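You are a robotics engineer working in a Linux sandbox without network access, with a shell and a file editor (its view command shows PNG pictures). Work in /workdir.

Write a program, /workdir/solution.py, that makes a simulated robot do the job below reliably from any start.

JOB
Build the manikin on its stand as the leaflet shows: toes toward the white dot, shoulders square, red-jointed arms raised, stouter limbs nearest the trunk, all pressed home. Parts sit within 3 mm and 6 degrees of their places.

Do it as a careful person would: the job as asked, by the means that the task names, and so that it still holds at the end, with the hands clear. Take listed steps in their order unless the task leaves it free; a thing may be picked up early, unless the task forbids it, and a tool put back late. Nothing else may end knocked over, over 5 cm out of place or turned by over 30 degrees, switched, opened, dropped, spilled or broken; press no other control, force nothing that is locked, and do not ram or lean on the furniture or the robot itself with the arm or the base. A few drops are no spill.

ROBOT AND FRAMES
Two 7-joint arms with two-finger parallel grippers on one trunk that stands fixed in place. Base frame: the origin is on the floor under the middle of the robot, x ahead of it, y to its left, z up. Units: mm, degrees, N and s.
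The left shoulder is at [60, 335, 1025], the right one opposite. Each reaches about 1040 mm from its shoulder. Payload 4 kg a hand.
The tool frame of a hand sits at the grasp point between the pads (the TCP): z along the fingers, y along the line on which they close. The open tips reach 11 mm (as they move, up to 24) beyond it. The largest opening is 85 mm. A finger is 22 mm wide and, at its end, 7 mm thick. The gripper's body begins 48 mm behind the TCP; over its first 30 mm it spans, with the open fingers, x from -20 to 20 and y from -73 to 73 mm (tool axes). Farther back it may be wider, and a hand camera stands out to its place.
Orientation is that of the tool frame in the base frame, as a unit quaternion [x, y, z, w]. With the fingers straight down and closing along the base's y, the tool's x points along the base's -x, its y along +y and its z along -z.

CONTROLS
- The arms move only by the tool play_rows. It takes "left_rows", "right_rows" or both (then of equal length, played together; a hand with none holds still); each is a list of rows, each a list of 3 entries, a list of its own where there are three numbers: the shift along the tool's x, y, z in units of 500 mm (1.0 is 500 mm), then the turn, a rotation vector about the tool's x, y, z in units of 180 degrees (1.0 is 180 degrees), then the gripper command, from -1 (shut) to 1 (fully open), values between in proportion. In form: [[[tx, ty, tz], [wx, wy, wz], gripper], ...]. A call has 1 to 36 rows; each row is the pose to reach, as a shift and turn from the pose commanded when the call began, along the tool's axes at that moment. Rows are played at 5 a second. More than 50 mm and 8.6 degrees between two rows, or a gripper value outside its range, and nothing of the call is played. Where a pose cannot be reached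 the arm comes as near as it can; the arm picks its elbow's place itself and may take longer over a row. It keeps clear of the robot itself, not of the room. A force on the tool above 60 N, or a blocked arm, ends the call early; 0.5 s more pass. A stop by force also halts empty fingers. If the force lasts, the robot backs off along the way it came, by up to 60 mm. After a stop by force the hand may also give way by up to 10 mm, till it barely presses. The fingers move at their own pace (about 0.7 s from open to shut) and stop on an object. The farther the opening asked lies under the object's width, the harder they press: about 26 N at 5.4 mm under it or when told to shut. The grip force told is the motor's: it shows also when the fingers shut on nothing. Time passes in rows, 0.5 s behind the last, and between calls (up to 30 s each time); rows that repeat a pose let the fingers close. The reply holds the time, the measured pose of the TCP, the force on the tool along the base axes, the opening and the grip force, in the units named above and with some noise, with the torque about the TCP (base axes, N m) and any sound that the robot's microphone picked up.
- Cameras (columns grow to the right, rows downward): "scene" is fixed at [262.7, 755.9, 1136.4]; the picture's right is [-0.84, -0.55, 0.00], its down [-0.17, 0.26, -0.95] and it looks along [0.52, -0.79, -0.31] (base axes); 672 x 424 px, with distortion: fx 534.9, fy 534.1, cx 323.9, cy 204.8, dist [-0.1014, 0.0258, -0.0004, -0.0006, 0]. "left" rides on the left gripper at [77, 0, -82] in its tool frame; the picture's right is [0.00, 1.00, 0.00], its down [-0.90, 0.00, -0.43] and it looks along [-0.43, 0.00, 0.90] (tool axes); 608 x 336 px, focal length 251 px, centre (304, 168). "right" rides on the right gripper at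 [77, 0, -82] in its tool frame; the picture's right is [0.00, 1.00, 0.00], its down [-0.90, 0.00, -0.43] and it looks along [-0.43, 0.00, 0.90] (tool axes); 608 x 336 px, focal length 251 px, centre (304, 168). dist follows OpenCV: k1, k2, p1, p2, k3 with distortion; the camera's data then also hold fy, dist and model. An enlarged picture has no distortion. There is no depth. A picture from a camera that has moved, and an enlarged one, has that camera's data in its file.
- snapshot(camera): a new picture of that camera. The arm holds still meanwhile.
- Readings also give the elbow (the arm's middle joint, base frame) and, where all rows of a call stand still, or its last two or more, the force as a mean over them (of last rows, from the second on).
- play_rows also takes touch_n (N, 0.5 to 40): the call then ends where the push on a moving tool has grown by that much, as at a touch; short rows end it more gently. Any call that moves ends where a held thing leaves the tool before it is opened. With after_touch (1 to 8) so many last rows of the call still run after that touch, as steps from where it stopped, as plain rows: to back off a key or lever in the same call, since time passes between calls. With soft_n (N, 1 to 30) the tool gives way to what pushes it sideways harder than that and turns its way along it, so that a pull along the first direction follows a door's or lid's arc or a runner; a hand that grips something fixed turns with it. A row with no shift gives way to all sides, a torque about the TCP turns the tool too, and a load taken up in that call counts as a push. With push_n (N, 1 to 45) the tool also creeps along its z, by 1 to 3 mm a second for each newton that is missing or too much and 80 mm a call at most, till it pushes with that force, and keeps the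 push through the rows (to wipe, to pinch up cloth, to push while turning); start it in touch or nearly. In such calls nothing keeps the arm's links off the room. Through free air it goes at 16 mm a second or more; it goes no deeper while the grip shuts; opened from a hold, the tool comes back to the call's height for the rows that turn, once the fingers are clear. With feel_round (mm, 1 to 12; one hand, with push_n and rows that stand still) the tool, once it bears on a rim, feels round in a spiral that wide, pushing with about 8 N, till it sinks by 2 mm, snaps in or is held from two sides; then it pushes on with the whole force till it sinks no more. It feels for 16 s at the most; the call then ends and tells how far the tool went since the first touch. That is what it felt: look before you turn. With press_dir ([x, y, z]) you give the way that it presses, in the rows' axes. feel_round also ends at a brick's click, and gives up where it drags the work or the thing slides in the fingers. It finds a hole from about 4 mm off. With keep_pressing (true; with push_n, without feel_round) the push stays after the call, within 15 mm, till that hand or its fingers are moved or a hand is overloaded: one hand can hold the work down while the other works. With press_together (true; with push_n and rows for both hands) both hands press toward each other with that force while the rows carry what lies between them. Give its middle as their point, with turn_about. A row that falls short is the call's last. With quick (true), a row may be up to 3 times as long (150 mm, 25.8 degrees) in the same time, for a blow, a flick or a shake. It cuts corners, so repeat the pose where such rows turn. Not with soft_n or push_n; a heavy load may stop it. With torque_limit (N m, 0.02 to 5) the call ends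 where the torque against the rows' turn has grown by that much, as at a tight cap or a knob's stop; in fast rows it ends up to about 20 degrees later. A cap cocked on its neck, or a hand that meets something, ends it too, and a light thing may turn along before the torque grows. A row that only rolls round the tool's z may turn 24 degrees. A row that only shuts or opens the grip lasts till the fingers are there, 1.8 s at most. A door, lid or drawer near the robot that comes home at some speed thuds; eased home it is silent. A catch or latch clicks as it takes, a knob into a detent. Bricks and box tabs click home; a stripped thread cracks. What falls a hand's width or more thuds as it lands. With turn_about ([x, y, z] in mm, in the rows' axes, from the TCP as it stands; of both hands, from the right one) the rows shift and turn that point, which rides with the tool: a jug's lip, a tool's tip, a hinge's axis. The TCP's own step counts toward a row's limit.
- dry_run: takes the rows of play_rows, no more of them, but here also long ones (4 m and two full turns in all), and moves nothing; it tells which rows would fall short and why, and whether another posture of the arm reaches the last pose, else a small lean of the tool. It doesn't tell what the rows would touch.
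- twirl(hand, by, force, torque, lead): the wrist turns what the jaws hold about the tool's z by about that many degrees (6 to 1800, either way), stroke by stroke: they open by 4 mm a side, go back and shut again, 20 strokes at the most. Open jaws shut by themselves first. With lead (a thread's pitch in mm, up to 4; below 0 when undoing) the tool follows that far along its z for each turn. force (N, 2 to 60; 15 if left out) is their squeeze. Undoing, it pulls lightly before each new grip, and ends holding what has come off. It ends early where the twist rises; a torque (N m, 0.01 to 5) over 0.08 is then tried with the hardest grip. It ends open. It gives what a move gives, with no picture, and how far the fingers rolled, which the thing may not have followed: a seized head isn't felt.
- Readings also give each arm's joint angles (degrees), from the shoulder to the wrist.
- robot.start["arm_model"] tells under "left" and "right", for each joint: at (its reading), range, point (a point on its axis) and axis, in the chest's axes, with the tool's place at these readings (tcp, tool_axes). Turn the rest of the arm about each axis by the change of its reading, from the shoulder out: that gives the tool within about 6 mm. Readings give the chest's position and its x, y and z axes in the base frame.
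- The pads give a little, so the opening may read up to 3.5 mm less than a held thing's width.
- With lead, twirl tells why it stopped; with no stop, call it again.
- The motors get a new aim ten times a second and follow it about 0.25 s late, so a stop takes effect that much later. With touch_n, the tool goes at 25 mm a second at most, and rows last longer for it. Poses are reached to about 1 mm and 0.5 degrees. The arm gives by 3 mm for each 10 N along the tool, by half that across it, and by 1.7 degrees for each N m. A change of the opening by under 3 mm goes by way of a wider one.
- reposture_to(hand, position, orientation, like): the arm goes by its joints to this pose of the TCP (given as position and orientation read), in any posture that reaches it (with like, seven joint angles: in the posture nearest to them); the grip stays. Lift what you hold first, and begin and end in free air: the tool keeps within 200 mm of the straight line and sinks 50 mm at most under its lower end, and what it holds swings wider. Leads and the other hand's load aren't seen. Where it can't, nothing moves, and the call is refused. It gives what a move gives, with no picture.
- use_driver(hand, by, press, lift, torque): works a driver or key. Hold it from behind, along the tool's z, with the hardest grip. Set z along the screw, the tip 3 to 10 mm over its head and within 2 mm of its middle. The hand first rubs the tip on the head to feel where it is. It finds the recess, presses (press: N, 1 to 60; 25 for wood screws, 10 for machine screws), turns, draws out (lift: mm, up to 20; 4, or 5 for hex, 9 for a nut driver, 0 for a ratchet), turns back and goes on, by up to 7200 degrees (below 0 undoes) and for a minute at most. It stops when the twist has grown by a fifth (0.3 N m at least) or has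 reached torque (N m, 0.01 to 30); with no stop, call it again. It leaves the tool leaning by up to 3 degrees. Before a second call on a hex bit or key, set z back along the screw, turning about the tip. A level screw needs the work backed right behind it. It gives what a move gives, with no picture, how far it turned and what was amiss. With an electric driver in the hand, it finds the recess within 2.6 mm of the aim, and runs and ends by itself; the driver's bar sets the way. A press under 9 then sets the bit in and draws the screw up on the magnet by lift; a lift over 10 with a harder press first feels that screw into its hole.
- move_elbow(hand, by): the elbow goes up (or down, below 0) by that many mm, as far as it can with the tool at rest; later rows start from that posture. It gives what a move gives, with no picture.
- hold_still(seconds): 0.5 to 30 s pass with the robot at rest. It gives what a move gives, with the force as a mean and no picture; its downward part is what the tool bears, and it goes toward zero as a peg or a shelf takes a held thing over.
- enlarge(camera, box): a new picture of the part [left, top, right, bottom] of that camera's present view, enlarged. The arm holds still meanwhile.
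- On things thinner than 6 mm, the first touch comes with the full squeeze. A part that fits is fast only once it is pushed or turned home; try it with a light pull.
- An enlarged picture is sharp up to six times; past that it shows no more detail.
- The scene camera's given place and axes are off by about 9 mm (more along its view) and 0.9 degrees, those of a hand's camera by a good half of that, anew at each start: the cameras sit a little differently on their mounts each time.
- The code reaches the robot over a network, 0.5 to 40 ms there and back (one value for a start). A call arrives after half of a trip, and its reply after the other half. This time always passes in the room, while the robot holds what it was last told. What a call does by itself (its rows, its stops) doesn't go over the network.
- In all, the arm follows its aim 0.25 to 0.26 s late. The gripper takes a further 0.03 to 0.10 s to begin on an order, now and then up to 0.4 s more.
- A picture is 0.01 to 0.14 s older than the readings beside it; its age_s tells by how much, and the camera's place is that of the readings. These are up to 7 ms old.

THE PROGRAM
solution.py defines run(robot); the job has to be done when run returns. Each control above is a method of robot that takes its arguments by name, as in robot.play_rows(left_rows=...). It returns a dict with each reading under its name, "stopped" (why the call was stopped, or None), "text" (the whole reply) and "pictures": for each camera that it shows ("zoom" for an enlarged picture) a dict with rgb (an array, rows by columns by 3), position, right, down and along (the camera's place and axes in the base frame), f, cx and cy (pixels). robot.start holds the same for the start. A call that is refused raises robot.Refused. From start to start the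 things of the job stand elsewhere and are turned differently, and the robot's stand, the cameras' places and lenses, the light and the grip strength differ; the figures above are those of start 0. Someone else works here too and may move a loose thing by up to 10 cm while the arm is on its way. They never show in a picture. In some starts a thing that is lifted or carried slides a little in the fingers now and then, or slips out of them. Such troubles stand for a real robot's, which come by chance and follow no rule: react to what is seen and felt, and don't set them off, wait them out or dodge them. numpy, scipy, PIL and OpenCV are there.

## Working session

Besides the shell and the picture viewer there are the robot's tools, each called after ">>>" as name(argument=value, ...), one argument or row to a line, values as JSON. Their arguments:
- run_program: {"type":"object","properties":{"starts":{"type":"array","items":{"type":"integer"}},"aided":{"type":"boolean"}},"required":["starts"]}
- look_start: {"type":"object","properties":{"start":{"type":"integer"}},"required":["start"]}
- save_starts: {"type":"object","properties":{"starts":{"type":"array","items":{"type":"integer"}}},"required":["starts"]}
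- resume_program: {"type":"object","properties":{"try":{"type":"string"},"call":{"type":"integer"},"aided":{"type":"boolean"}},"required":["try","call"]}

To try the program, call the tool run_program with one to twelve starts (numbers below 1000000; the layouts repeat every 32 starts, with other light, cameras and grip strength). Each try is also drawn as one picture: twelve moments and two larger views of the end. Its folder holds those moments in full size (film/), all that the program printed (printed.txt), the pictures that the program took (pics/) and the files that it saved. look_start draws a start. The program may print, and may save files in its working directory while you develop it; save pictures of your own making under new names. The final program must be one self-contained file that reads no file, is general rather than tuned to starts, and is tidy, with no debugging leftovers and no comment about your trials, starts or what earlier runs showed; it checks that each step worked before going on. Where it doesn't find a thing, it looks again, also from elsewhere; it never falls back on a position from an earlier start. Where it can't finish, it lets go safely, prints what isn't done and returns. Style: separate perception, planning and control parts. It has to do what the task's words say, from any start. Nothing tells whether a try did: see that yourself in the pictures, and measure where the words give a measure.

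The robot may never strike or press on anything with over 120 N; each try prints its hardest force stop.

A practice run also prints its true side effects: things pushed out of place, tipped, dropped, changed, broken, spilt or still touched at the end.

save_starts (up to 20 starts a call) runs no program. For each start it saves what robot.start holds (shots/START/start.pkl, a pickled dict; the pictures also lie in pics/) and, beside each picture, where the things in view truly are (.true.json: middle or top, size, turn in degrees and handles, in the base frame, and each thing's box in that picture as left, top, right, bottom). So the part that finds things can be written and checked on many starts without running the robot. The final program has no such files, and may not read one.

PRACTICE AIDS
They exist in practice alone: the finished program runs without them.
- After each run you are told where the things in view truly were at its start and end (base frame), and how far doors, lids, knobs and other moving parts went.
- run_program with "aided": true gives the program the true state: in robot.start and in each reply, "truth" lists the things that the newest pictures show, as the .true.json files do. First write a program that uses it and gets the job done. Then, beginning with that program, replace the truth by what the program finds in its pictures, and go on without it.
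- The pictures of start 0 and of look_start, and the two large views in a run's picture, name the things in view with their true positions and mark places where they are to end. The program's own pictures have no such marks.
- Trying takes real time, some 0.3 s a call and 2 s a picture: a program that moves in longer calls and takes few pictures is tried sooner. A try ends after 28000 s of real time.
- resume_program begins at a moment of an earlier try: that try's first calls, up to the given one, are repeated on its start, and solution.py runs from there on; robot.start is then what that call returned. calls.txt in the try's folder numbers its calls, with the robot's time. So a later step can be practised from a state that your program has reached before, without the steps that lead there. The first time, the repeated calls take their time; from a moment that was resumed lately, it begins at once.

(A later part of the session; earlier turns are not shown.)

>>> run_program(
  starts=[1,3,4,8,9,13,16,18],
  aided=true,
)

```text
start 1: the program ran to its end; ended at 79 s after 52 calls; force stops 0; side effects: none; picture: runs/008_start1/film.png
truly, at the start (base frame, mm): manikin stand middle [755.0, -56.0, 753.0], turned -92.0 degrees; manikin hip block middle [756.0, 286.0, 764.0], turned -81.0 degrees; manikin foot middle [678.0, 222.0, 759.0], turned -81.0 degrees; manikin shin middle [771.0, 197.0, 775.0], turned -81.0 degrees; manikin thigh middle [742.0, 375.0, 779.0], turned -81.0 degrees; manikin foot middle [671.0, -203.0, 759.0], turned -93.0 degrees; manikin shin middle [757.0, -217.0, 775.0], turned -93.0 degrees; manikin thigh middle [748.0, -397.0, 779.0], turned -93.0 degrees; manikin waist ball middle [669.0, 322.0, 760.0],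 turned -81.0 degrees; manikin chest middle [753.0, -307.0, 772.0], turned -93.0 degrees; manikin head middle [670.0, -353.0, 767.0], turned -93.0 degrees; manikin upper arm middle [693.0, 174.0, 771.0], turned -81.0 degrees; manikin forearm middle [661.0, 372.0, 768.0], turned -81.0 degrees; manikin hand middle [677.0, 273.0, 762.0], turned -81.0 degrees; manikin upper arm middle [673.0, -303.0, 771.0], turned -93.0 degrees; manikin forearm middle [668.0, -403.0, 768.0], turned -93.0 degrees
truly, at the end (base frame, mm): manikin stand middle [755.0, -56.0, 753.0], turned -92.0 degrees; manikin hip block middle [756.0, 286.0, 764.0], turned -81.0 degrees; manikin foot middle [678.0, 222.0, 759.0], turned -81.0 degrees; manikin shin middle [771.0, 197.0, 775.0], turned -81.0 degrees; manikin thigh middle [742.0, 375.0, 779.0], turned -81.0 degrees; manikin foot middle [671.0, -203.0, 759.0], turned -93.0 degrees; manikin shin middle [757.0, -217.0, 775.0], turned -93.0 degrees; manikin thigh middle [748.0, -397.0, 779.0], turned -93.0 degrees; manikin waist ball middle [669.0, 322.0, 760.0], turned -81.0 degrees; manikin chest middle [753.0, -307.0, 772.0], turned -93.0 degrees; manikin head middle [670.0, -353.0, 767.0], turned -93.0 degrees; manikin upper arm middle [693.0, 174.0, 771.0], turned -81.0 degrees; manikin forearm middle [661.0, 372.0, 768.0], turned -81.0 degrees; manikin hand middle [677.0, 273.0, 762.0], turned -81.0 degrees; manikin upper arm middle [673.0, -303.0, 771.0], turned -93.0 degrees; manikin forearm middle [668.0, -403.0, 768.0], turned -93.0 degrees
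 t 12.8 left [600.  271.  950.1] [ -0.14  40.13 179.95] F [ 0.4  0.9 -0.2] T [-0.03, -0.01, -0.01] w 85.1 gf 0.0 stop None []
[-37.25  38.54 -70.01 117.81  95.16  44.   -90.29] [-36.4  37.1 -67.9 117.9  94.9  42.2 -90.7]
repost t 25.9 right [ 599.8 -270.   949.8] [   0.05   40.13 -179.86] F [-0.1  1.  -0.6] T [0.0, 0.0, 0.01] w 85.5 gf 0.0 stop None []
[-37.02  38.56 -69.95 117.73  95.13  44.07 -90.34] [-36.6  37.3 -68.2 118.   95.1  42.1 -90.7]
 t 32.8 left [683.  -18.3 934.5] [ -0.37  39.89 153.92] F [ 0.6 -0.4  0.1] T [-0.01, 0.04, 0.01] w 85.1 gf 0.0 stop None []
[ -4.   61.  -73.4  85.8  95.1  54.5 -63.4]
 t 35.9 left [660.7 -10.3 832.6] [  0.6   64.73 154.38] F [-0.7  0.7 -0.1] T [0.01, 0.02, 0.01] w 85.1 gf 0.0 stop None []
[  -6.    78.   -61.9  111.5  162.1   66.  -114. ]
 t 39.0 left [709.7   7.3 847.2] [  0.13  50.29 125.35] F [0.  0.2 0.3] T [0.0, 0.01, -0.01] w 85.1 gf 0.2 stop None []
[ -6.   57.7 -35.5  88.1 117.   -7.4 -69.5]
 t 41.8 left [670.3 -33.8 849.8] [-40.41  32.4   96.48] F [-0.8 -0.6 -0.6] T [0.01, 0.03, -0.02] w 85.1 gf 0.0 stop None []
[  7.2  56.2 -43.2  99.7 129.7  37.2 -67.2]
 t 45.9 left [684.7  -4.  850.5] [  40.28   32.57 -148.6 ] F [ 0.6 -0.1 -1.1] T [0.03, 0.0, 0.0] w 85.1 gf 0.0 stop None []
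[  -8.    72.3  -70.6  100.   130.2   53.8 -133.9]
 t 48.7 left [733.5 -57.7 836.4] [   0.04   35.06 -175.3 ] F [ 1.3 -0.3  0.5] T [-0.04, 0.02, -0.02] w 85.1 gf 0.0 stop None []
[ 18.2  72.5 -61.   57.5  94.8  69.  -83.2]
 t 57.9 right [679.7 -91.1 937.8] [   0.38   40.04 -153.65] F [ 0.7 -0.5  0.7] T [0.01, 0.03, -0.04] w 85.5 gf 0.1 stop None []
[-19.3  55.3 -71.9  96.4  91.5  44.6 -59.5]
 t 61.1 right [ 662.8 -103.8  830.1] [  -0.24   65.12 -153.96] F [-0.2  0.3  0.4] T [0.02, 0.01, 0.0] w 85.5 gf 0.1 stop None []
[-28.2  92.6 -76.1 120.  166.8  64.5 -90.5]
 t 65.2 right [ 709.4 -120.2  845.3] [  -0.11   49.88 -125.17] F [0.4 0.  0.2] T [0.0, 0.03, -0.04] w 85.5 gf 0.0 stop None []
[-18.7  56.5 -35.4  91.5 125.2 -15.4 -69.6]
 t 68.7 right [ 683.6 -106.6  850.8] [-40.29  33.05 148.38] F [-1.3  1.   0.1] T [0.01, 0.0, 0.05] w 85.5 gf 0.1 stop None []
[ -25.2   79.3  -80.7  109.1  132.8   56.7 -122.2]
 t 72.9 right [670.4 -80.4 850.6] [ 39.71  32.85 -96.79] F [-0.2  0.5 -0.3] T [0.02, 0.0, -0.01] w 85.5 gf 0.0 stop None []
[-14.1  58.8 -54.9 109.7 137.5  37.9 -60.9]
 t 76.7 right [734.2 -54.7 835.8] [  0.14  35.06 175.12] F [-0.9  0.5 -0.2] T [0.01, 0.04, 0.01] w 85.5 gf 0.0 stop None []
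[  3.8  66.9 -59.6  75.4  95.8  62.9 -87.6]

start 3: the program ran to its end; ended at 76 s after 52 calls; force stops 0; side effects: none; picture: runs/008_start3/film.png
truly, at the start (base frame, mm): manikin stand middle [738.0, -55.0, 753.0], turned -90.0 degrees; manikin hip block middle [760.0, 276.0, 764.0], turned -75.0 degrees; manikin foot middle [689.0, 205.0, 759.0], turned -75.0 degrees; manikin shin middle [783.0, 189.0, 775.0], turned -75.0 degrees; manikin thigh middle [737.0, 363.0, 779.0], turned -75.0 degrees; manikin foot middle [648.0, -203.0, 759.0], turned -82.0 degrees; manikin shin middle [736.0, -200.0, 775.0], turned -82.0 degrees; manikin thigh middle [762.0, -378.0, 779.0], turned -82.0 degrees; manikin waist ball middle [670.0, 304.0, 760.0], turned -75.0 degrees; manikin chest middle [749.0, -289.0, 772.0], turned -82.0 degrees; manikin head middle [677.0, -351.0, 767.0], turned -82.0 degrees; manikin upper arm middle [708.0, 158.0, 771.0], turned -75.0 degrees; manikin forearm middle [657.0, 352.0, 768.0], turned -75.0 degrees; manikin hand middle [683.0, 255.0, 762.0], turned -75.0 degrees; manikin upper arm middle [670.0, -301.0, 771.0], turned -82.0 degrees; manikin forearm middle [684.0, -400.0, 768.0], turned -82.0 degrees
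truly, at the end (base frame, mm): manikin stand middle [738.0, -55.0, 753.0], turned -90.0 degrees; manikin hip block middle [760.0, 276.0, 764.0], turned -75.0 degrees; manikin foot middle [689.0, 205.0, 759.0], turned -75.0 degrees; manikin shin middle [783.0, 189.0, 775.0], turned -75.0 degrees; manikin thigh middle [737.0, 363.0, 779.0], turned -75.0 degrees; manikin foot middle [648.0, -203.0, 759.0], turned -82.0 degrees; manikin shin middle [736.0, -200.0, 775.0], turned -82.0 degrees; manikin thigh middle [762.0, -378.0, 779.0], turned -82.0 degrees; manikin waist ball middle [670.0, 304.0, 760.0], turned -75.0 degrees; manikin chest middle [749.0, -289.0, 772.0], turned -82.0 degrees; manikin head middle [677.0, -351.0, 767.0], turned -82.0 degrees; manikin upper arm middle [708.0, 158.0, 771.0], turned -75.0 degrees; manikin forearm middle [657.0, 352.0, 768.0], turned -75.0 degrees; manikin hand middle [683.0, 255.0, 762.0], turned -75.0 degrees; manikin upper arm middle [670.0, -301.0, 771.0], turned -82.0 degrees; manikin forearm middle [684.0, -400.0, 768.0], turned -82.0 degrees
2.6 left [600.  270.2 950.3] [ -0.33  39.99 179.76] F [-0.3  1.2  0.5] T [0.01, 0.0, 0.04] w 85.2 gf 0.0 stop None []
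[-37.13  38.56 -69.96 117.84  95.24  44.04 -90.44] [-36.1  37.  -67.8 117.8  94.7  42.3 -90.5]
repost t 26.1 right [ 600.2 -270.1  950.3] [   0.38   39.98 -179.62] F [-0.3 -0.2  0. ] T [-0.01, -0.04, -0.01] w 85.3 gf 0.1 stop None []
[-37.06  38.56 -69.95 117.8   95.23  44.05 -90.4 ] [-36.2  37.  -67.8 117.8  94.6  42.1 -90.2]
 t 32.9 left [665.1 -19.2 934.9] [  0.09  39.97 154.21] F [ 0.6  0.1 -0.3] T [0.0, 0.0, -0.01] w 85.2 gf 0.1 stop None []
[ -4.3  59.9 -73.8  89.2  96.2  54.9 -67.1]
 t 35.9 left [644.1  -9.  832.1] [  0.38  64.71 154.24] F [ 0.6 -0.2  0.7] T [0.01, -0.01, -0.01] w 85.2 gf 0.1 stop None []
[  -5.3   77.5  -61.3  114.4  162.2   68.9 -115.7]
 t 39.0 left [693.2   9.8 846. ] [ -0.39  50.17 124.71] F [0.5 0.5 0.2] T [-0.01, -0.03, -0.01] w 85.2 gf 0.0 stop None []
[-10.2  59.3 -43.   91.9 125.6  -1.5 -73.9]
 t 41.7 left [653.5 -31.6 850.7] [-40.22  32.58  96.83] F [ 0.7 -0.3 -0.3] T [0.0, 0.02, 0.0] w 85.2 gf 0.1 stop None []
[  6.4  56.  -45.4 102.8 130.5  40.  -68.5]
 t 45.8 left [667.3  -2.4 850.5] [  40.23   32.66 -148.83] F [ 0.2 -0.4 -1. ] T [-0.02, 0.0, -0.02] w 85.2 gf 0.1 stop None []
[  -8.5   72.8  -72.2  103.3  131.3   56.7 -135.2]
 t 48.5 left [717.3 -57.7 836.8] [   0.43   34.93 -174.82] F [-0.2 -0.3  0. ] T [0.0, 0.03, -0.02] w 85.2 gf 0.0 stop None []
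[ 17.4  72.  -62.5  61.5  96.4  70.3 -86.6]
 t 56.4 right [663.6 -89.3 937.1] [  -0.25   40.04 -154.  ] F [0.6 0.6 0.3] T [-0.02, -0.01, 0.01] w 85.3 gf 0.0 stop None []
[-19.9  54.4 -72.5  99.2  92.4  44.6 -62.4]
 t 59.5 right [ 643.9 -101.3  831.5] [   0.84   64.95 -153.31] F [ 0.2  0.3 -0.1] T [0.0, 0.01, 0.0] w 85.3 gf 0.0 stop None []
[-27.3  92.6 -76.  123.2 167.   68.8 -91.3]
 t 62.7 right [ 693.5 -120.1  845.5] [  -0.28   49.88 -125.53] F [-0.2 -0.7  0.2] T [0.02, 0.01, 0.04] w 85.3 gf 0.1 stop None []
[-21.1  56.5 -38.8  95.  123.1 -12.3 -66.2]
 t 66.3 right [ 666.9 -106.6  850.7] [-40.52  33.08 148.52] F [-0.2 -0.2 -0.4] T [-0.01, 0.02, 0.01] w 85.3 gf 0.0 stop None []
[ -25.9   81.8  -83.6  112.3  134.2   61.  -121.8]
 t 70.4 right [653.9 -79.2 851. ] [ 39.65  32.7  -96.94] F [0.3 0.1 0. ] T [0.01, -0.02, -0.01] w 85.3 gf 0.1 stop None []
[-15.2  60.2 -58.5 112.6 137.2  42.5 -60. ]
 t 74.1 right [717.1 -52.7 836.4] [  0.05  34.95 175.21] F [-1.1 -0.5  0.3] T [0.02, 0.02, -0.02] w 85.3 gf 0.0 stop None []
[  2.3  68.5 -64.9  78.8  99.7  67.4 -89.9]

start 4: the program ran to its end; ended at 77 s after 52 calls; force stops 0; side effects: none; picture: runs/008_start4/film.png
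truly, at the start (base frame, mm): manikin stand middle [749.0, -56.0, 753.0], turned -82.0 degrees; manikin hip block middle [740.0, 273.0, 764.0], turned -80.0 degrees; manikin foot middle [663.0, 209.0, 759.0], turned -80.0 degrees; manikin shin middle [756.0, 184.0, 775.0], turned -80.0 degrees; manikin thigh middle [725.0, 362.0, 779.0], turned -80.0 degrees; manikin foot middle [689.0, -209.0, 759.0], turned -94.0 degrees; manikin shin middle [776.0, -225.0, 775.0], turned -94.0 degrees; manikin thigh middle [762.0, -405.0, 779.0], turned -94.0 degrees; manikin waist ball middle [653.0, 309.0, 760.0], turned -80.0 degrees; manikin chest middle [769.0, -315.0, 772.0], turned -94.0 degrees; manikin head middle [686.0, -359.0, 767.0], turned -94.0 degrees; manikin upper arm middle [679.0, 161.0, 771.0], turned -80.0 degrees; manikin forearm middle [644.0, 358.0, 768.0], turned -80.0 degrees; manikin hand middle [661.0, 259.0, 762.0], turned -80.0 degrees; manikin upper arm middle [689.0, -309.0, 771.0], turned -94.0 degrees; manikin forearm middle [682.0, -409.0, 768.0], turned -94.0 degrees
truly, at the end (base frame, mm): manikin stand middle [749.0, -56.0, 753.0], turned -82.0 degrees; manikin hip block middle [740.0, 273.0, 764.0], turned -80.0 degrees; manikin foot middle [663.0, 209.0, 759.0], turned -80.0 degrees; manikin shin middle [756.0, 184.0, 775.0], turned -80.0 degrees; manikin thigh middle [725.0, 362.0, 779.0], turned -80.0 degrees; manikin foot middle [689.0, -209.0, 759.0], turned -94.0 degrees; manikin shin middle [776.0, -225.0, 775.0], turned -94.0 degrees; manikin thigh middle [762.0, -405.0, 779.0], turned -94.0 degrees; manikin waist ball middle [653.0, 309.0, 760.0], turned -80.0 degrees; manikin chest middle [769.0, -315.0, 772.0], turned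 -94.0 degrees; manikin head middle [686.0, -359.0, 767.0], turned -94.0 degrees; manikin upper arm middle [679.0, 161.0, 771.0], turned -80.0 degrees; manikin forearm middle [644.0, 358.0, 768.0], turned -80.0 degrees; manikin hand middle [661.0, 259.0, 762.0], turned -80.0 degrees; manikin upper arm middle [689.0, -309.0, 771.0], turned -94.0 degrees; manikin forearm middle [682.0, -409.0, 768.0], turned -94.0 degrees
left [599.9 270.  950.4] [ -0.15  40.13 179.58] F [-1.  -0.3 -0.2] T [-0.01, -0.02, 0.0] w 85.3 gf 0.1 stop None []
[-37.19  38.52 -70.03 117.84  95.17  44.05 -90.38] [-36.2  36.6 -67.2 117.9  94.7  41.3 -90.5]
repost t 26.2 right [ 599.5 -270.   949.7] [   0.14   40.13 -179.95] F [-0.6  0.5 -0.2] T [-0.01, -0.01, -0.02] w 85.4 gf 0.2 stop None []
[-37.12  38.55 -69.99 117.83  95.2   44.03 -90.38] [-36.4  37.4 -68.2 118.   95.1  42.5 -90.9]
 t 33.1 left [679.6 -20.3 937.5] [  0.35  39.76 154.45] F [ 0.6  0.2 -0.4] T [0.01, -0.01, 0.0] w 85.3 gf 0.1 stop None []
[ -4.   60.7 -73.8  86.1  94.9  54.8 -64. ]
 t 36.1 left [654.3 -10.2 830. ] [ -0.11  65.18 153.87] F [-0.1 -0.5  0.1] T [-0.02, -0.01, 0.03] w 85.3 gf 0.1 stop None []
[  -6.3   80.   -63.3  112.6  163.2   68.6 -112.3]
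 t 39.2 left [704.3   9.7 846. ] [ -0.34  49.78 124.68] F [0.5 0.2 0.3] T [-0.02, 0.0, 0.02] w 85.3 gf 0.0 stop None []
[ -7.5  58.2 -38.3  89.3 123.7  -5.2 -74.5]
 t 42.0 left [665.  -32.4 851.1] [-39.83  32.89  96.91] F [0.4 0.3 0.2] T [-0.01, 0.03, 0.03] w 85.3 gf 0.0 stop None []
[  6.4  56.1 -44.2 100.7 130.   37.7 -67.7]
 t 46.1 left [677.8  -4.7 850.9] [  40.54   32.74 -148.42] F [-0.1 -0.2 -0.3] T [0.0, 0.01, 0.02] w 85.3 gf 0.0 stop None []
[  -8.    72.7  -71.3  101.4  131.1   55.3 -134.8]
 t 49.0 left [727.7 -57.5 835.8] [  -0.31   35.21 -175.29] F [-0.2  0.2 -0.1] T [-0.03, 0.01, 0.03] w 85.3 gf 0.1 stop None []
[ 18.2  72.5 -61.5  58.8  95.7  69.8 -84.4]
 t 56.8 right [675.1 -91.6 938.3] [  -0.16   39.87 -154.  ] F [ 0.2 -0.5  0.5] T [0.03, -0.02, 0.0] w 85.4 gf 0.0 stop None []
[-19.7  55.1 -72.4  96.9  91.   44.8 -59.5]
 t 60.0 right [ 655.5 -101.7  830.6] [   0.48   65.15 -153.5 ] F [-0.4 -0.4 -0.3] T [-0.01, 0.0, -0.02] w 85.4 gf 0.0 stop None []
[-27.5  92.  -75.7 121.2 166.8  66.2 -91.4]
 t 63.2 right [ 704.7 -120.   845. ] [  -0.08   49.92 -125.1 ] F [0.1 0.2 0. ] T [0.01, 0.03, -0.02] w 85.4 gf 0.0 stop None []
[-20.3  57.1 -38.   92.5 127.7 -13.6 -70.8]
 t 66.8 right [ 678.4 -107.3  851. ] [-40.33  32.77 148.73] F [-0.5  0.8  0.2] T [0.0, -0.02, -0.02] w 85.4 gf 0.0 stop None []
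[ -25.7   79.2  -80.8  110.   132.9   56.6 -122.5]
 t 70.9 right [664.5 -79.8 851.1] [ 40.18  32.78 -96.94] F [ 0.1 -0.2  0. ] T [0.02, -0.01, -0.02] w 85.4 gf 0.1 stop None []
[-13.8  58.9 -55.4 111.  138.4  40.  -62.4]
 t 74.7 right [727.7 -53.5 835.5] [  0.32  34.85 175.65] F [-0.3 -0.3  0.5] T [-0.01, -0.01, 0.0] w 85.4 gf 0.1 stop None []
[  3.6  66.9 -60.4  76.5  96.1  63.6 -88. ]

start 8: the program ran to its end; ended at 78 s after 52 calls; force stops 0; side effects: none; picture: runs/008_start8/film.png
truly, at the start (base frame, mm): manikin stand middle [743.0, -2.0, 753.0], turned -89.0 degrees; manikin hip block middle [740.0, 281.0, 764.0], turned -78.0 degrees; manikin foot middle [665.0, 214.0, 759.0], turned -78.0 degrees; manikin shin middle [759.0, 193.0, 775.0], turned -78.0 degrees; manikin thigh middle [722.0, 369.0, 779.0], turned -78.0 degrees; manikin foot middle [660.0, -211.0, 759.0], turned -92.0 degrees; manikin shin middle [747.0, -224.0, 775.0], turned -92.0 degrees; manikin thigh middle [742.0, -404.0, 779.0], turned -92.0 degrees; manikin waist ball middle [652.0, 314.0, 760.0], turned -78.0 degrees; manikin chest middle [744.0, -314.0, 772.0], turned -92.0 degrees; manikin head middle [663.0, -361.0, 767.0], turned -92.0 degrees; manikin upper arm middle [683.0, 167.0, 771.0], turned -78.0 degrees; manikin forearm middle [641.0, 363.0, 768.0], turned -78.0 degrees; manikin hand middle [662.0, 265.0, 762.0], turned -78.0 degrees; manikin upper arm middle [664.0, -311.0, 771.0], turned -92.0 degrees; manikin forearm middle [661.0, -411.0, 768.0], turned -92.0 degrees
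truly, at the end (base frame, mm): manikin stand middle [743.0, -2.0, 753.0], turned -89.0 degrees; manikin hip block middle [740.0, 281.0, 764.0], turned -78.0 degrees; manikin foot middle [665.0, 214.0, 759.0], turned -78.0 degrees; manikin shin middle [759.0, 193.0, 775.0], turned -78.0 degrees; manikin thigh middle [722.0, 369.0, 779.0], turned -78.0 degrees; manikin foot middle [660.0, -211.0, 759.0], turned -92.0 degrees; manikin shin middle [747.0, -224.0, 775.0], turned -92.0 degrees; manikin thigh middle [742.0, -404.0, 779.0], turned -92.0 degrees; manikin waist ball middle [652.0, 314.0, 760.0], turned -78.0 degrees; manikin chest middle [744.0, -314.0, 772.0], turned -92.0 degrees; manikin head middle [663.0, -361.0, 767.0], turned -92.0 degrees; manikin upper arm middle [683.0, 167.0, 771.0], turned -78.0 degrees; manikin forearm middle [641.0, 363.0, 768.0], turned -78.0 degrees; manikin hand middle [662.0, 265.0, 762.0], turned -78.0 degrees; manikin upper arm middle [664.0, -311.0, 771.0], turned -92.0 degrees; manikin forearm middle [661.0, -411.0, 768.0], turned -92.0 degrees
t 12.6 left [600.1 269.8 950.3] [   0.05   39.88 -179.86] F [ 0.2  0.7 -0.6] T [-0.02, 0.0, 0.01] w 85.2 gf 0.0 stop None []
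[-37.17  38.55 -70.01 117.89  95.26  44.07 -90.48] [-36.2  36.8 -67.5 117.7  94.2  41.6 -90.3]
repost t 26.1 right [ 599.7 -269.9  949.8] [   0.29   39.77 -179.53] F [0.5 0.1 0.7] T [-0.01, 0.02, 0.0] w 85.2 gf 0.1 stop None []
[-37.1   38.55 -69.98 117.84  95.21  44.05 -90.42] [-36.4  37.3 -68.1 117.7  94.3  42.3 -89.8]
 t 33.0 left [670.5  33.4 932.1] [ -0.29  39.64 153.98] F [1.  0.9 0. ] T [-0.05, -0.05, -0.05] w 85.2 gf 0.0 stop None []
[-11.3  57.7 -72.7  93.5  94.5  50.3 -64.7]
 t 36.1 left [650.5  42.8 832.2] [  0.7   65.42 154.36] F [ 0.4 -0.1 -1.1] T [-0.01, 0.03, -0.02] w 85.2 gf 0.0 stop None []
[ -16.2   84.5  -68.4  118.2  166.4   68.7 -105.1]
 t 39.4 left [697.7  63.  846.3] [ -0.4   49.6  125.27] F [-0.1  0.1 -0.7] T [0.0, 0.0, 0.0] w 85.2 gf 0.1 stop None []
[-15.2  57.7 -41.   93.1 127.5  -6.2 -73.9]
 t 42.2 left [658.5  21.6 851.5] [-40.04  32.91  96.58] F [-0.1 -0.1  0.3] T [0.01, 0.0, 0.03] w 85.2 gf 0.0 stop None []
[ -3.2  56.5 -49.5 107.5 135.8  39.3 -67.6]
 t 46.4 left [672.9  49.8 849.4] [  40.1    32.74 -148.96] F [-1.3 -0.6 -0.6] T [0.02, 0.01, 0.04] w 85.2 gf 0.1 stop None []
[ -16.8   75.9  -76.5  107.   132.7   57.  -129.5]
 t 49.2 left [722.5  -3.7 837.4] [   0.18   35.19 -174.89] F [-0.4  0.6 -0.2] T [-0.01, 0.01, 0.03] w 85.2 gf 0.0 stop None []
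[  9.7  71.3 -65.7  69.7  99.7  70.3 -88. ]
 t 57.5 right [668.5 -37.2 935.2] [  -0.04   39.96 -154.07] F [-0.2 -0.1  0. ] T [0.03, -0.02, -0.02] w 85.2 gf 0.0 stop None []
[-12.2  57.3 -73.1  94.3  94.5  49.8 -64.8]
 t 60.7 right [650.4 -49.7 831.8] [   0.11   64.76 -153.93] F [-0.4 -0.4  0.6] T [0.0, -0.03, 0.01] w 85.2 gf 0.1 stop None []
[-18.1  87.7 -72.4 118.6 165.3  69.9 -99.3]
 t 63.9 right [698.1 -64.6 846.9] [   0.16   50.01 -124.7 ] F [-0.4  0.4  0.2] T [-0.01, 0.02, 0.03] w 85.2 gf 0.0 stop None []
[-15.5  57.8 -40.8  92.9 126.   -7.4 -71.7]
 t 67.6 right [671.9 -53.4 849. ] [-40.33  32.77 148.73] F [ 0.9 -0.5 -0.2] T [0.02, -0.02, -0.02] w 85.2 gf 0.1 stop None []
[ -17.9   80.2  -81.2  107.6  133.7   61.5 -125.7]
 t 71.8 right [659.4 -26.2 851.2] [ 40.24  32.92 -96.79] F [ 0.1 -0.3 -0.2] T [-0.01, -0.02, 0.03] w 85.2 gf 0.1 stop None []
[ -6.6  60.1 -55.7 107.8 134.7  43.8 -62.1]
 t 75.6 right [721.2  -0.3 836.6] [  0.59  34.97 175.38] F [ 0.9  0.4 -0.4] T [0.02, 0.0, -0.01] w 85.2 gf 0.1 stop None []
[ 10.3  69.4 -61.7  70.2  96.7  67.9 -88.2]

start 9: the program ran to its end; ended at 63 s after 52 calls; force stops 0; side effects: none; picture: runs/008_start9/film.png
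truly, at the start (base frame, mm): manikin stand middle [764.0, 11.0, 753.0], turned -122.0 degrees; manikin hip block middle [767.0, 282.0, 764.0], turned -93.0 degrees; manikin foot middle [678.0, 236.0, 759.0], turned -93.0 degrees; manikin shin middle [763.0, 192.0, 775.0], turned -93.0 degrees; manikin thigh middle [771.0, 372.0, 779.0], turned -93.0 degrees; manikin foot middle [649.0, -212.0, 759.0], turned -78.0 degrees; manikin shin middle [736.0, -204.0, 775.0], turned -78.0 degrees; manikin thigh middle [774.0, -380.0, 779.0], turned -78.0 degrees; manikin waist ball middle [690.0, 336.0, 760.0], turned -93.0 degrees; manikin chest middle [755.0, -292.0, 772.0], turned -78.0 degrees; manikin head middle [687.0, -358.0, 767.0], turned -78.0 degrees; manikin upper arm middle [683.0, 186.0, 771.0], turned -93.0 degrees; manikin forearm middle [692.0, 386.0, 768.0], turned -93.0 degrees; manikin hand middle [688.0, 286.0, 762.0], turned -93.0 degrees; manikin upper arm middle [677.0, -309.0, 771.0], turned -78.0 degrees; manikin forearm middle [697.0, -406.0, 768.0], turned -78.0 degrees
truly, at the end (base frame, mm): manikin stand middle [764.0, 11.0, 753.0], turned -122.0 degrees; manikin hip block middle [767.0, 282.0, 764.0], turned -93.0 degrees; manikin foot middle [678.0, 236.0, 759.0], turned -93.0 degrees; manikin shin middle [763.0, 192.0, 775.0], turned -93.0 degrees; manikin thigh middle [771.0, 372.0, 779.0], turned -93.0 degrees; manikin foot middle [649.0, -212.0, 759.0], turned -78.0 degrees; manikin shin middle [736.0, -204.0, 775.0], turned -78.0 degrees; manikin thigh middle [774.0, -380.0, 779.0], turned -78.0 degrees; manikin waist ball middle [690.0, 336.0, 760.0], turned -93.0 degrees; manikin chest middle [755.0, -292.0, 772.0], turned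 -78.0 degrees; manikin head middle [687.0, -358.0, 767.0], turned -78.0 degrees; manikin upper arm middle [683.0, 186.0, 771.0], turned -93.0 degrees; manikin forearm middle [692.0, 386.0, 768.0], turned -93.0 degrees; manikin hand middle [688.0, 286.0, 762.0], turned -93.0 degrees; manikin upper arm middle [677.0, -309.0, 771.0], turned -78.0 degrees; manikin forearm middle [697.0, -406.0, 768.0], turned -78.0 degrees
repost t 5.5 left [600.  270.1 950.4] [   0.24   39.77 -179.67] F [ 0.7 -0.2 -0.7] T [-0.03, 0.04, -0.03] w 85.1 gf 0.1 stop None []
[-37.18  38.55 -69.99 117.83  95.2   44.03 -90.37] [-36.4  37.1 -67.9 117.6  94.2  42.  -90.3]
repost t 12.1 right [ 599.8 -269.4  949.8] [  0.23  40.13 179.96] F [0.8 0.3 0.1] T [-0.01, -0.01, 0.0] w 85.3 gf 0.1 stop None []
[-37.07  38.56 -69.95 117.75  95.15  44.04 -90.32] [-35.8  36.7 -67.1 117.9  94.8  41.7 -91.1]
 t 18.6 left [688.6  43.2 936.4] [ -0.05  39.95 154.16] F [0.5 0.2 0.2] T [0.0, 0.01, 0.02] w 85.1 gf 0.0 stop None []
[-12.4  58.2 -72.5  90.8  92.5  49.1 -60.5]
 t 21.7 left [671.9  59.5 831.1] [  0.69  64.68 154.73] F [0.2 0.1 0.4] T [0.0, 0.01, -0.03] w 85.1 gf 0.0 stop None []
[-20.5  89.  -73.9 115.5 164.8  65.5 -96. ]
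 t 24.9 left [720.3  73.  847.4] [ -0.45  50.03 124.46] F [1.7 0.5 0. ] T [0.01, -0.01, 0.0] w 85.1 gf 0.1 stop None []
[-13.5  57.7 -36.1  88.3 128.5 -12.5 -75.5]
 t 27.7 left [678.9  36.2 850.6] [-40.43  33.11  96.75] F [ 0.4 -0.4 -0.9] T [-0.01, 0.02, 0.02] w 85.1 gf 0.0 stop None []
[ -4.   56.1 -46.7 105.4 137.5  35.5 -68.5]
 t 31.8 left [693.2  62.  851.3] [  39.91   32.8  -149.15] F [0.3 0.4 0.4] T [0.01, 0.02, -0.02] w 85.1 gf 0.0 stop None []
[ -17.8   73.6  -73.6  104.1  130.7   51.5 -128.2]
 t 34.5 left [742.8   8.8 836.4] [   0.15   34.83 -174.55] F [-0.1  0.7  0.4] T [0.03, -0.02, -0.01] w 85.1 gf 0.1 stop None []
[  9.4  70.6 -62.4  66.5  96.3  67.1 -84.6]
 t 42.9 right [691.7 -25.8 933.4] [  -0.04   39.96 -154.07] F [-0.7  0.5  0.1] T [-0.03, 0.02, 0.01] w 85.3 gf 0.1 stop None []
[ -9.9  59.2 -72.1  89.   93.3  49.8 -61.1]
 t 46.0 right [668.6 -34.7 832.8] [   0.39   64.99 -153.59] F [0.5 0.3 0.3] T [0.0, -0.03, -0.01] w 85.3 gf 0.1 stop None []
[ -15.7   85.8  -70.7  114.3  164.6   66.9 -101.3]
 t 49.1 right [718.7 -52.6 847.7] [   0.04   50.06 -125.32] F [0.  0.  0.8] T [-0.01, 0.01, 0.02] w 85.3 gf 0.1 stop None []
[-11.2  57.7 -36.   88.3 125.3 -10.6 -74.5]
 t 52.6 right [694.5 -40.7 850.3] [-40.24  32.66 149.2 ] F [ 0.1 -0.1  0.1] T [0.02, -0.01, -0.01] w 85.3 gf 0.0 stop None []
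[ -15.9   78.4  -78.8  102.2  131.4   56.8 -124.1]
 t 56.8 right [680.2 -12.4 851.3] [ 40.5   32.89 -96.82] F [-0.2  1.   0.3] T [0.01, 0.01, -0.02] w 85.3 gf 0.0 stop None []
[ -3.6  59.7 -52.6 102.8 132.2  40.4 -60.7]
 t 60.5 right [741.7  12.3 834.8] [  0.28  34.85 175.16] F [-0.4 -0.1  0. ] T [-0.04, -0.01, 0.02] w 85.3 gf 0.2 stop None []
[ 13.1  69.9 -58.3  63.4  92.9  65.5 -83.9]

start 13: the program ran to its end; ended at 78 s after 52 calls; force stops 0; side effects: none; picture: runs/008_start13/film.png
truly, at the start (base frame, mm): manikin stand middle [774.0, 20.0, 753.0], turned -88.0 degrees; manikin hip block middle [764.0, 294.0, 764.0], turned -88.0 degrees; manikin foot middle [678.0, 242.0, 759.0], turned -88.0 degrees; manikin shin middle [766.0, 204.0, 775.0], turned -88.0 degrees; manikin thigh middle [761.0, 384.0, 779.0], turned -88.0 degrees; manikin foot middle [691.0, -174.0, 759.0], turned -110.0 degrees; manikin shin middle [770.0, -213.0, 775.0], turned -110.0 degrees; manikin thigh middle [710.0, -383.0, 779.0], turned -110.0 degrees; manikin waist ball middle [682.0, 342.0, 760.0], turned -88.0 degrees; manikin chest middle [740.0, -298.0, 772.0], turned -110.0 degrees; manikin head middle [647.0, -318.0, 767.0], turned -110.0 degrees; manikin upper arm middle [687.0, 192.0, 771.0], turned -88.0 degrees; manikin forearm middle [681.0, 392.0, 768.0], turned -88.0 degrees; manikin hand middle [684.0, 292.0, 762.0], turned -88.0 degrees; manikin upper arm middle [664.0, -271.0, 771.0], turned -110.0 degrees; manikin forearm middle [631.0, -365.0, 768.0], turned -110.0 degrees
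truly, at the end (base frame, mm): manikin stand middle [774.0, 20.0, 753.0], turned -88.0 degrees; manikin hip block middle [764.0, 294.0, 764.0], turned -88.0 degrees; manikin foot middle [678.0, 242.0, 759.0], turned -88.0 degrees; manikin shin middle [766.0, 204.0, 775.0], turned -88.0 degrees; manikin thigh middle [761.0, 384.0, 779.0], turned -88.0 degrees; manikin foot middle [691.0, -174.0, 759.0], turned -110.0 degrees; manikin shin middle [770.0, -213.0, 775.0], turned -110.0 degrees; manikin thigh middle [710.0, -383.0, 779.0], turned -110.0 degrees; manikin waist ball middle [682.0, 342.0, 760.0], turned -88.0 degrees; manikin chest middle [740.0, -298.0, 772.0], turned -110.0 degrees; manikin head middle [647.0, -318.0, 767.0], turned -110.0 degrees; manikin upper arm middle [687.0, 192.0, 771.0], turned -88.0 degrees; manikin forearm middle [681.0, 392.0, 768.0], turned -88.0 degrees; manikin hand middle [684.0, 292.0, 762.0], turned -88.0 degrees; manikin upper arm middle [664.0, -271.0, 771.0], turned -110.0 degrees; manikin forearm middle [631.0, -365.0, 768.0], turned -110.0 degrees
t t 12.7 left [600.1 270.2 950. ] [ -0.14  39.77 179.95] F [ 0.3 -0.3  0.1] T [-0.01, -0.01, 0.01] w 85.5 gf 0.0 stop None []
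[-37.16  38.54 -70.   117.85  95.21  44.06 -90.42] [-36.   36.7 -67.2 117.6  94.   41.5 -90.2]
repost t 26.2 right [ 599.8 -269.7  950.5] [  -0.23   39.99 -179.96] F [ 0.6 -0.4 -0.5] T [0.03, -0.02, 0.02] w 85.0 gf 0.0 stop None []
[-37.11  38.56 -69.98 117.81  95.19  44.03 -90.36] [-36.5  36.9 -67.8 117.9  94.6  41.6 -90.4]
 t 33.2 left [702.6  57.5 936.4] [ -0.25  39.65 154.11] F [-0.1  0.  -0.2] T [-0.01, -0.01, 0.04] w 85.5 gf 0.0 stop None []
[-13.6  58.3 -71.7  89.1  90.7  47.9 -57.1]
 t 36.4 left [679.9  63.8 831.3] [  0.62  65.25 154.6 ] F [-0.1  0.   0.8] T [0.04, 0.01, -0.04] w 85.5 gf 0.1 stop None []
[-21.4  89.5 -74.2 114.6 165.4  63.9 -95.1]
 t 39.7 left [728.7  82.9 847.8] [  0.29  50.11 125.2 ] F [-0.7 -0.1  0.7] T [-0.03, -0.02, 0.01] w 85.5 gf 0.1 stop None []
[-12.5  57.1 -32.2  86.6 125.2 -16.2 -73.8]
 t 42.6 left [690.2  44.  849.8] [-40.09  32.3   96.6 ] F [-0.6 -0.1 -0.2] T [-0.02, 0.03, 0.01] w 85.5 gf 0.1 stop None []
[ -4.1  55.6 -44.9 103.6 136.3  32.4 -66.7]
 t 46.8 left [702.6  71.9 850.9] [  40.26   32.8  -148.89] F [-0.5 -0.1  0.7] T [-0.01, -0.03, 0.0] w 85.5 gf 0.2 stop None []
[ -19.    73.6  -73.2  103.1  130.6   49.7 -126.9]
 t 49.6 left [752.3  17.9 835.3] [   0.13   35.2  -175.03] F [-0.1  0.4  0.1] T [0.01, -0.03, -0.01] w 85.5 gf 0.0 stop None []
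[  8.4  70.6 -61.7  66.4  96.4  65.7 -83.6]
 t 57.6 right [701.6 -14.8 934.4] [  -0.02   39.85 -153.95] F [-0.6  1.   0.2] T [0.04, 0.02, 0.01] w 85.0 gf 0.0 stop None []
[ -8.   60.5 -72.6  85.6  92.6  51.4 -59. ]
 t 60.7 right [681.6 -26.6 831.2] [  -0.26   65.06 -154.4 ] F [-0.2 -0.1 -0.2] T [0.0, -0.01, -0.02] w 85.0 gf 0.1 stop None []
[ -14.    84.   -68.5  111.4  164.3   64.3 -104. ]
 t 63.9 right [728.3 -43.5 847.7] [   0.11   49.8  -125.18] F [1.1 0.4 0.1] T [0.02, -0.01, -0.02] w 85.0 gf 0.1 stop None []
[ -9.1  58.1 -34.7  85.6 131.2 -11.4 -81.5]
 t 67.5 right [703.2 -32.7 850.4] [-40.28  32.94 148.95] F [ 0.8 -0.7 -0.4] T [-0.01, 0.0, 0.01] w 85.0 gf 0.2 stop None []
[ -13.7   74.6  -73.6  100.1  130.3   52.3 -127.7]
 t 71.8 right [689.9  -2.8 850.4] [ 39.92  32.81 -96.91] F [0.1 0.4 0.2] T [0.01, 0.03, 0.0] w 85.0 gf 0.0 stop None []
[  0.2  57.5 -46.7 100.  131.2  35.4 -63.2]
 t 75.6 right [753.9  22.4 837. ] [ -0.26  35.05 174.99] F [0.5 0.2 0.8] T [0.0, 0.02, 0.01] w 85.0 gf 0.0 stop None []
[ 16.4  68.3 -50.9  59.3  86.2  61.2 -81.2]

start 16: the program ran to its end; ended at 70 s after 52 calls; force stops 0; side effects: none; picture: runs/008_start16/film.png
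truly, at the start (base frame, mm): manikin stand middle [754.0, 17.0, 753.0], turned -124.0 degrees; manikin hip block middle [759.0, 282.0, 764.0], turned -100.0 degrees; manikin foot middle [664.0, 248.0, 759.0], turned -100.0 degrees; manikin shin middle [743.0, 193.0, 775.0], turned -100.0 degrees; manikin thigh middle [775.0, 370.0, 779.0], turned -100.0 degrees; manikin foot middle [682.0, -193.0, 759.0], turned -94.0 degrees; manikin shin middle [768.0, -209.0, 775.0], turned -94.0 degrees; manikin thigh middle [757.0, -389.0, 779.0], turned -94.0 degrees; manikin waist ball middle [689.0, 345.0, 760.0], turned -100.0 degrees; manikin chest middle [763.0, -299.0, 772.0], turned -94.0 degrees; manikin head middle [680.0, -344.0, 767.0], turned -94.0 degrees; manikin upper arm middle [663.0, 198.0, 771.0], turned -100.0 degrees; manikin forearm middle [698.0, 394.0, 768.0], turned -100.0 degrees; manikin hand middle [680.0, 296.0, 762.0], turned -100.0 degrees; manikin upper arm middle [683.0, -294.0, 771.0], turned -94.0 degrees; manikin forearm middle [677.0, -393.0, 768.0], turned -94.0 degrees
truly, at the end (base frame, mm): manikin stand middle [754.0, 17.0, 753.0], turned -124.0 degrees; manikin hip block middle [759.0, 282.0, 764.0], turned -100.0 degrees; manikin foot middle [664.0, 248.0, 759.0], turned -100.0 degrees; manikin shin middle [743.0, 193.0, 775.0], turned -100.0 degrees; manikin thigh middle [775.0, 370.0, 779.0], turned -100.0 degrees; manikin foot middle [682.0, -193.0, 759.0], turned -94.0 degrees; manikin shin middle [768.0, -209.0, 775.0], turned -94.0 degrees; manikin thigh middle [757.0, -389.0, 779.0], turned -94.0 degrees; manikin waist ball middle [689.0, 345.0, 760.0], turned -100.0 degrees; manikin chest middle [763.0, -299.0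, 772.0], turned -94.0 degrees; manikin head middle [680.0, -344.0, 767.0], turned -94.0 degrees; manikin upper arm middle [663.0, 198.0, 771.0], turned -100.0 degrees; manikin forearm middle [698.0, 394.0, 768.0], turned -100.0 degrees; manikin hand middle [680.0, 296.0, 762.0], turned -100.0 degrees; manikin upper arm middle [683.0, -294.0, 771.0], turned -94.0 degrees; manikin forearm middle [677.0, -393.0, 768.0], turned -94.0 degrees
post t 5.8 left [600.1 270.2 949.6] [ -0.28  39.99 179.9 ] F [-0.4  0.3  0.1] T [0.01, -0.01, -0.02] w 84.8 gf 0.1 stop None []
[-37.16  38.53 -69.99 117.76  95.12  44.03 -90.29] [-36.1  37.1 -67.7 117.8  94.6  42.2 -90.5]
repost t 19.1 right [ 600.3 -269.8  949.7] [   0.1    40.13 -179.72] F [-0.4 -0.5 -0.8] T [-0.03, 0.04, -0.01] w 85.1 gf 0.1 stop None []
[-37.07  38.54 -69.96 117.71  95.11  44.02 -90.26] [-36.1  36.8 -67.2 118.   95.   41.3 -90.7]
 t 25.5 left [681.3  49.8 935.6] [ -0.15  39.93 153.88] F [-1.1  0.8  0. ] T [0.0, 0.01, -0.02] w 84.8 gf 0.1 stop None []
[-13.6  57.5 -72.6  93.   93.3  48.6 -61.8]
 t 28.6 left [660.5  64.1 831.6] [  0.69  65.42 154.75] F [ 0.4  0.8 -0.2] T [0.02, -0.03, 0.02] w 84.8 gf 0.0 stop None []
[-21.2  90.2 -74.2 118.1 166.5  68.  -96. ]
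 t 31.8 left [709.7  81.5 846.4] [ -0.37  49.6  124.72] F [0.  0.3 0. ] T [-0.03, -0.06, 0.01] w 84.8 gf 0.0 stop None []
[-14.4  56.6 -35.7  90.8 123.4 -12.2 -70.5]
 t 34.5 left [670.5  40.8 849.6] [-39.98  32.96  96.76] F [0.3 1.  0.2] T [-0.02, 0.0, 0.02] w 84.8 gf 0.0 stop None []
[ -6.1  57.  -49.7 107.  137.   37.4 -66.4]
 t 38.7 left [682.6  68.5 851.4] [  40.26   32.72 -148.52] F [-0.7  0.5 -0.5] T [0.0, -0.01, -0.05] w 84.8 gf 0.0 stop None []
[ -19.4   76.3  -77.2  106.7  132.3   55.8 -127.3]
 t 41.4 left [732.4  15.3 835.7] [   0.05   35.2  -175.29] F [0.1 0.  0.5] T [0.02, 0.02, 0.01] w 84.8 gf 0.1 stop None []
[  7.2  71.4 -65.9  70.7 100.2  69.1 -86.7]
 t 49.9 right [680.  -19.4 934.8] [   0.07   40.32 -154.  ] F [-0.4  0.2 -0.3] T [0.04, -0.02, 0.02] w 85.1 gf 0.0 stop None []
[ -9.5  58.9 -72.9  90.8  94.9  51.  -63.9]
 t 52.9 right [660.4 -27.8 831.2] [   0.12   64.66 -153.66] F [-0.5 -0.3 -0.2] T [0.01, 0.03, 0.04] w 85.1 gf 0.0 stop None []
[ -13.7   83.1  -67.8  115.   164.1   66.9 -105.6]
 t 56.1 right [708.9 -48.2 847.4] [   0.01   50.24 -125.28] F [0.7 0.1 0. ] T [-0.01, -0.01, -0.04] w 85.1 gf 0.0 stop None []
[-12.6  58.2 -39.3  90.2 127.6  -7.6 -75.3]
 t 59.6 right [683.5 -35.4 851.1] [-40.02  32.77 149.12] F [-0.6  0.7 -0.8] T [0.01, 0.03, 0.02] w 85.1 gf 0.0 stop None []
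[ -15.2   78.8  -79.7  103.8  131.9   59.4 -125.3]
 t 63.7 right [670.7  -6.1 850.8] [ 39.92  32.81 -96.91] F [-0.1 -0.4 -0.1] T [-0.01, 0.0, -0.03] w 85.1 gf 0.0 stop None []
[ -3.2  60.  -53.7 103.6 131.6  41.8 -60.5]
 t 67.4 right [733.4  17.9 836.4] [  0.44  35.32 175.33] F [ 0.7 -0.1  0.1] T [-0.02, 0.01, 0.03] w 85.1 gf 0.0 stop None []
[ 13.3  70.  -59.7  64.8  94.7  66.9 -85.6]

start 18: the program ran to its end; ended at 78 s after 52 calls; force stops 0; side effects: none; picture: runs/008_start18/film.png
truly, at the start (base frame, mm): manikin stand middle [756.0, -4.0, 753.0], turned -85.0 degrees; manikin hip block middle [754.0, 283.0, 764.0], turned -83.0 degrees; manikin foot middle [673.0, 223.0, 759.0], turned -83.0 degrees; manikin shin middle [764.0, 193.0, 775.0], turned -83.0 degrees; manikin thigh middle [743.0, 372.0, 779.0], turned -83.0 degrees; manikin foot middle [672.0, -204.0, 759.0], turned -96.0 degrees; manikin shin middle [758.0, -223.0, 775.0], turned -96.0 degrees; manikin thigh middle [740.0, -402.0, 779.0], turned -96.0 degrees; manikin waist ball middle [669.0, 323.0, 760.0], turned -83.0 degrees; manikin chest middle [749.0, -312.0, 772.0], turned -96.0 degrees; manikin head middle [664.0, -354.0, 767.0], turned -96.0 degrees; manikin upper arm middle [686.0, 174.0, 771.0], turned -83.0 degrees; manikin forearm middle [663.0, 373.0, 768.0], turned -83.0 degrees; manikin hand middle [674.0, 274.0, 762.0], turned -83.0 degrees; manikin upper arm middle [669.0, -305.0, 771.0], turned -96.0 degrees; manikin forearm middle [660.0, -404.0, 768.0], turned -96.0 degrees
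truly, at the end (base frame, mm): manikin stand middle [756.0, -4.0, 753.0], turned -85.0 degrees; manikin hip block middle [754.0, 283.0, 764.0], turned -83.0 degrees; manikin foot middle [673.0, 223.0, 759.0], turned -83.0 degrees; manikin shin middle [764.0, 193.0, 775.0], turned -83.0 degrees; manikin thigh middle [743.0, 372.0, 779.0], turned -83.0 degrees; manikin foot middle [672.0, -204.0, 759.0], turned -96.0 degrees; manikin shin middle [758.0, -223.0, 775.0], turned -96.0 degrees; manikin thigh middle [740.0, -402.0, 779.0], turned -96.0 degrees; manikin waist ball middle [669.0, 323.0, 760.0], turned -83.0 degrees; manikin chest middle [749.0, -312.0, 772.0], turned -96.0 degrees; manikin head middle [664.0, -354.0, 767.0], turned -96.0 degrees; manikin upper arm middle [686.0, 174.0, 771.0], turned -83.0 degrees; manikin forearm middle [663.0, 373.0, 768.0], turned -83.0 degrees; manikin hand middle [674.0, 274.0, 762.0], turned -83.0 degrees; manikin upper arm middle [669.0, -305.0, 771.0], turned -96.0 degrees; manikin forearm middle [660.0, -404.0, 768.0], turned -96.0 degrees
repost t 12.4 left [599.8 269.5 949.8] [ -0.14  40.13 179.95] F [-0.6 -0.3 -0.6] T [0.0, -0.01, 0.01] w 85.0 gf 0.0 stop None []
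[-37.12  38.56 -69.93 117.8   95.22  44.02 -90.39] [-35.9  36.8 -67.4 118.   94.9  41.8 -91. ]
repost t 25.8 right [ 599.9 -270.   949.9] [  0.    40.13 180.  ] F [ 0.6  0.6 -0.8] T [-0.05, -0.01, 0.0] w 85.1 gf 0.0 stop None []
[-37.09  38.58 -69.95 117.8   95.23  44.03 -90.39] [-35.9  36.6 -67.  118.   94.9  41.4 -91.1]
 t 32.4 left [682.1  32.8 937.3] [  0.04  39.96 154.07] F [ 0.5 -0.6  0.2] T [-0.01, -0.01, 0.01] w 85.0 gf 0.0 stop None []
[-11.2  58.1 -72.7  91.2  93.2  49.9 -62.1]
 t 35.5 left [663.2  42.1 831. ] [ -0.34  65.16 153.73] F [ 0.3 -0.4 -0.1] T [-0.01, 0.02, 0.02] w 85.0 gf 0.1 stop None []
[ -16.7   86.   -70.3  115.9  165.5   67.4 -101.7]
 t 38.7 left [710.4  60.1 846.5] [ -0.02  50.06 124.77] F [ 0.1  1.  -1.2] T [0.02, 0.0, -0.03] w 85.0 gf 0.1 stop None []
[-12.   57.  -35.2  90.  119.7 -11.6 -68.2]
 t 41.5 left [671.8  19.1 850.7] [-39.72  32.85  97.32] F [ 0.6  0.2 -0.2] T [0.0, -0.01, 0.01] w 85.0 gf 0.0 stop None []
[ -2.8  57.3 -49.4 104.7 133.6  38.3 -65.1]
 t 45.7 left [686.   47.8 851.3] [  40.24   33.14 -148.61] F [ 0.3 -0.3 -0.1] T [0.03, 0.0, -0.01] w 85.0 gf 0.1 stop None []
[ -16.3   76.1  -76.4  104.6  132.1   56.2 -127.9]
 t 48.6 left [734.2  -6.  836.3] [   0.16   34.83 -174.9 ] F [-0.5 -0.8 -0.4] T [0.0, -0.01, 0.03] w 85.0 gf 0.0 stop None []
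[ 10.2  72.2 -65.8  66.6  99.2  69.9 -85.5]
 t 57.4 right [681.7 -39.7 937.5] [   0.21   40.44 -153.69] F [ 0.  -0.5  0.4] T [-0.01, -0.05, 0.0] w 85.1 gf 0.0 stop None []
[-12.4  57.8 -72.7  92.3  93.9  49.  -62.4]
 t 60.5 right [662.5 -50.1 830.5] [  -0.25   64.8  -154.29] F [0.8 0.5 0. ] T [0.0, 0.0, 0.01] w 85.1 gf 0.0 stop None []
[-18.6  88.5 -73.1 116.5 165.1  67.8 -97.7]
 t 63.7 right [711.3 -67.7 846.7] [  -0.29   50.22 -125.31] F [-0.4  0.2  0.2] T [0.02, 0.01, 0.03] w 85.1 gf 0.0 stop None []
[-13.7  57.5 -37.   90.3 123.4 -10.9 -70.9]
 t 67.2 right [685.  -56.1 851.7] [-39.65  33.11 149.11] F [0.9 0.3 0.4] T [0.01, 0.01, -0.01] w 85.1 gf 0.0 stop None []
[ -17.8   78.3  -79.4  105.2  131.9   58.4 -124.7]
 t 71.4 right [672.1 -27.8 850.4] [ 39.84  33.09 -96.93] F [0.5 0.1 0.4] T [0.01, 0.01, -0.01] w 85.1 gf 0.0 stop None []
[ -6.2  59.5 -53.6 105.6 134.   40.5 -61.8]
 t 75.3 right [735.2  -1.7 836.8] [  0.35  35.21 175.42] F [0.7 0.2 0.6] T [0.04, 0.0, -0.01] w 85.1 gf 0.0 stop None []
[ 11.1  68.5 -58.2  67.8  93.7  64.8 -86. ]
```

```bash
cd /workdir; ls runs; python3 - <<'EOF'
import pickle,numpy as np,cv2,glob
rows=[]
for s in (3,4,8,9,13):
    log=pickle.load(open(f'runs/008_start{s}/log.pkl','rb'))
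    T=[l for l in log if l['tag']=='wide' and l['hand']=='left']+[l for l in log if l['tag']=='matB']+[[l for l in log if l['tag']=='stand'][1]]
    rows.append(np.hstack([cv2.resize(l['pic']['rgb'],(380,210),interpolation=cv2.INTER_AREA) for l in T]))
cv2.imwrite('v/a.png',np.vstack(rows)[...,::-1])
EOF
```

```text
002_start1
003_start0
004_start0
005_start0
006_start0
007_start0
008_start1
008_start13
008_start16
008_start18
008_start3
008_start4
008_start8
008_start9
```

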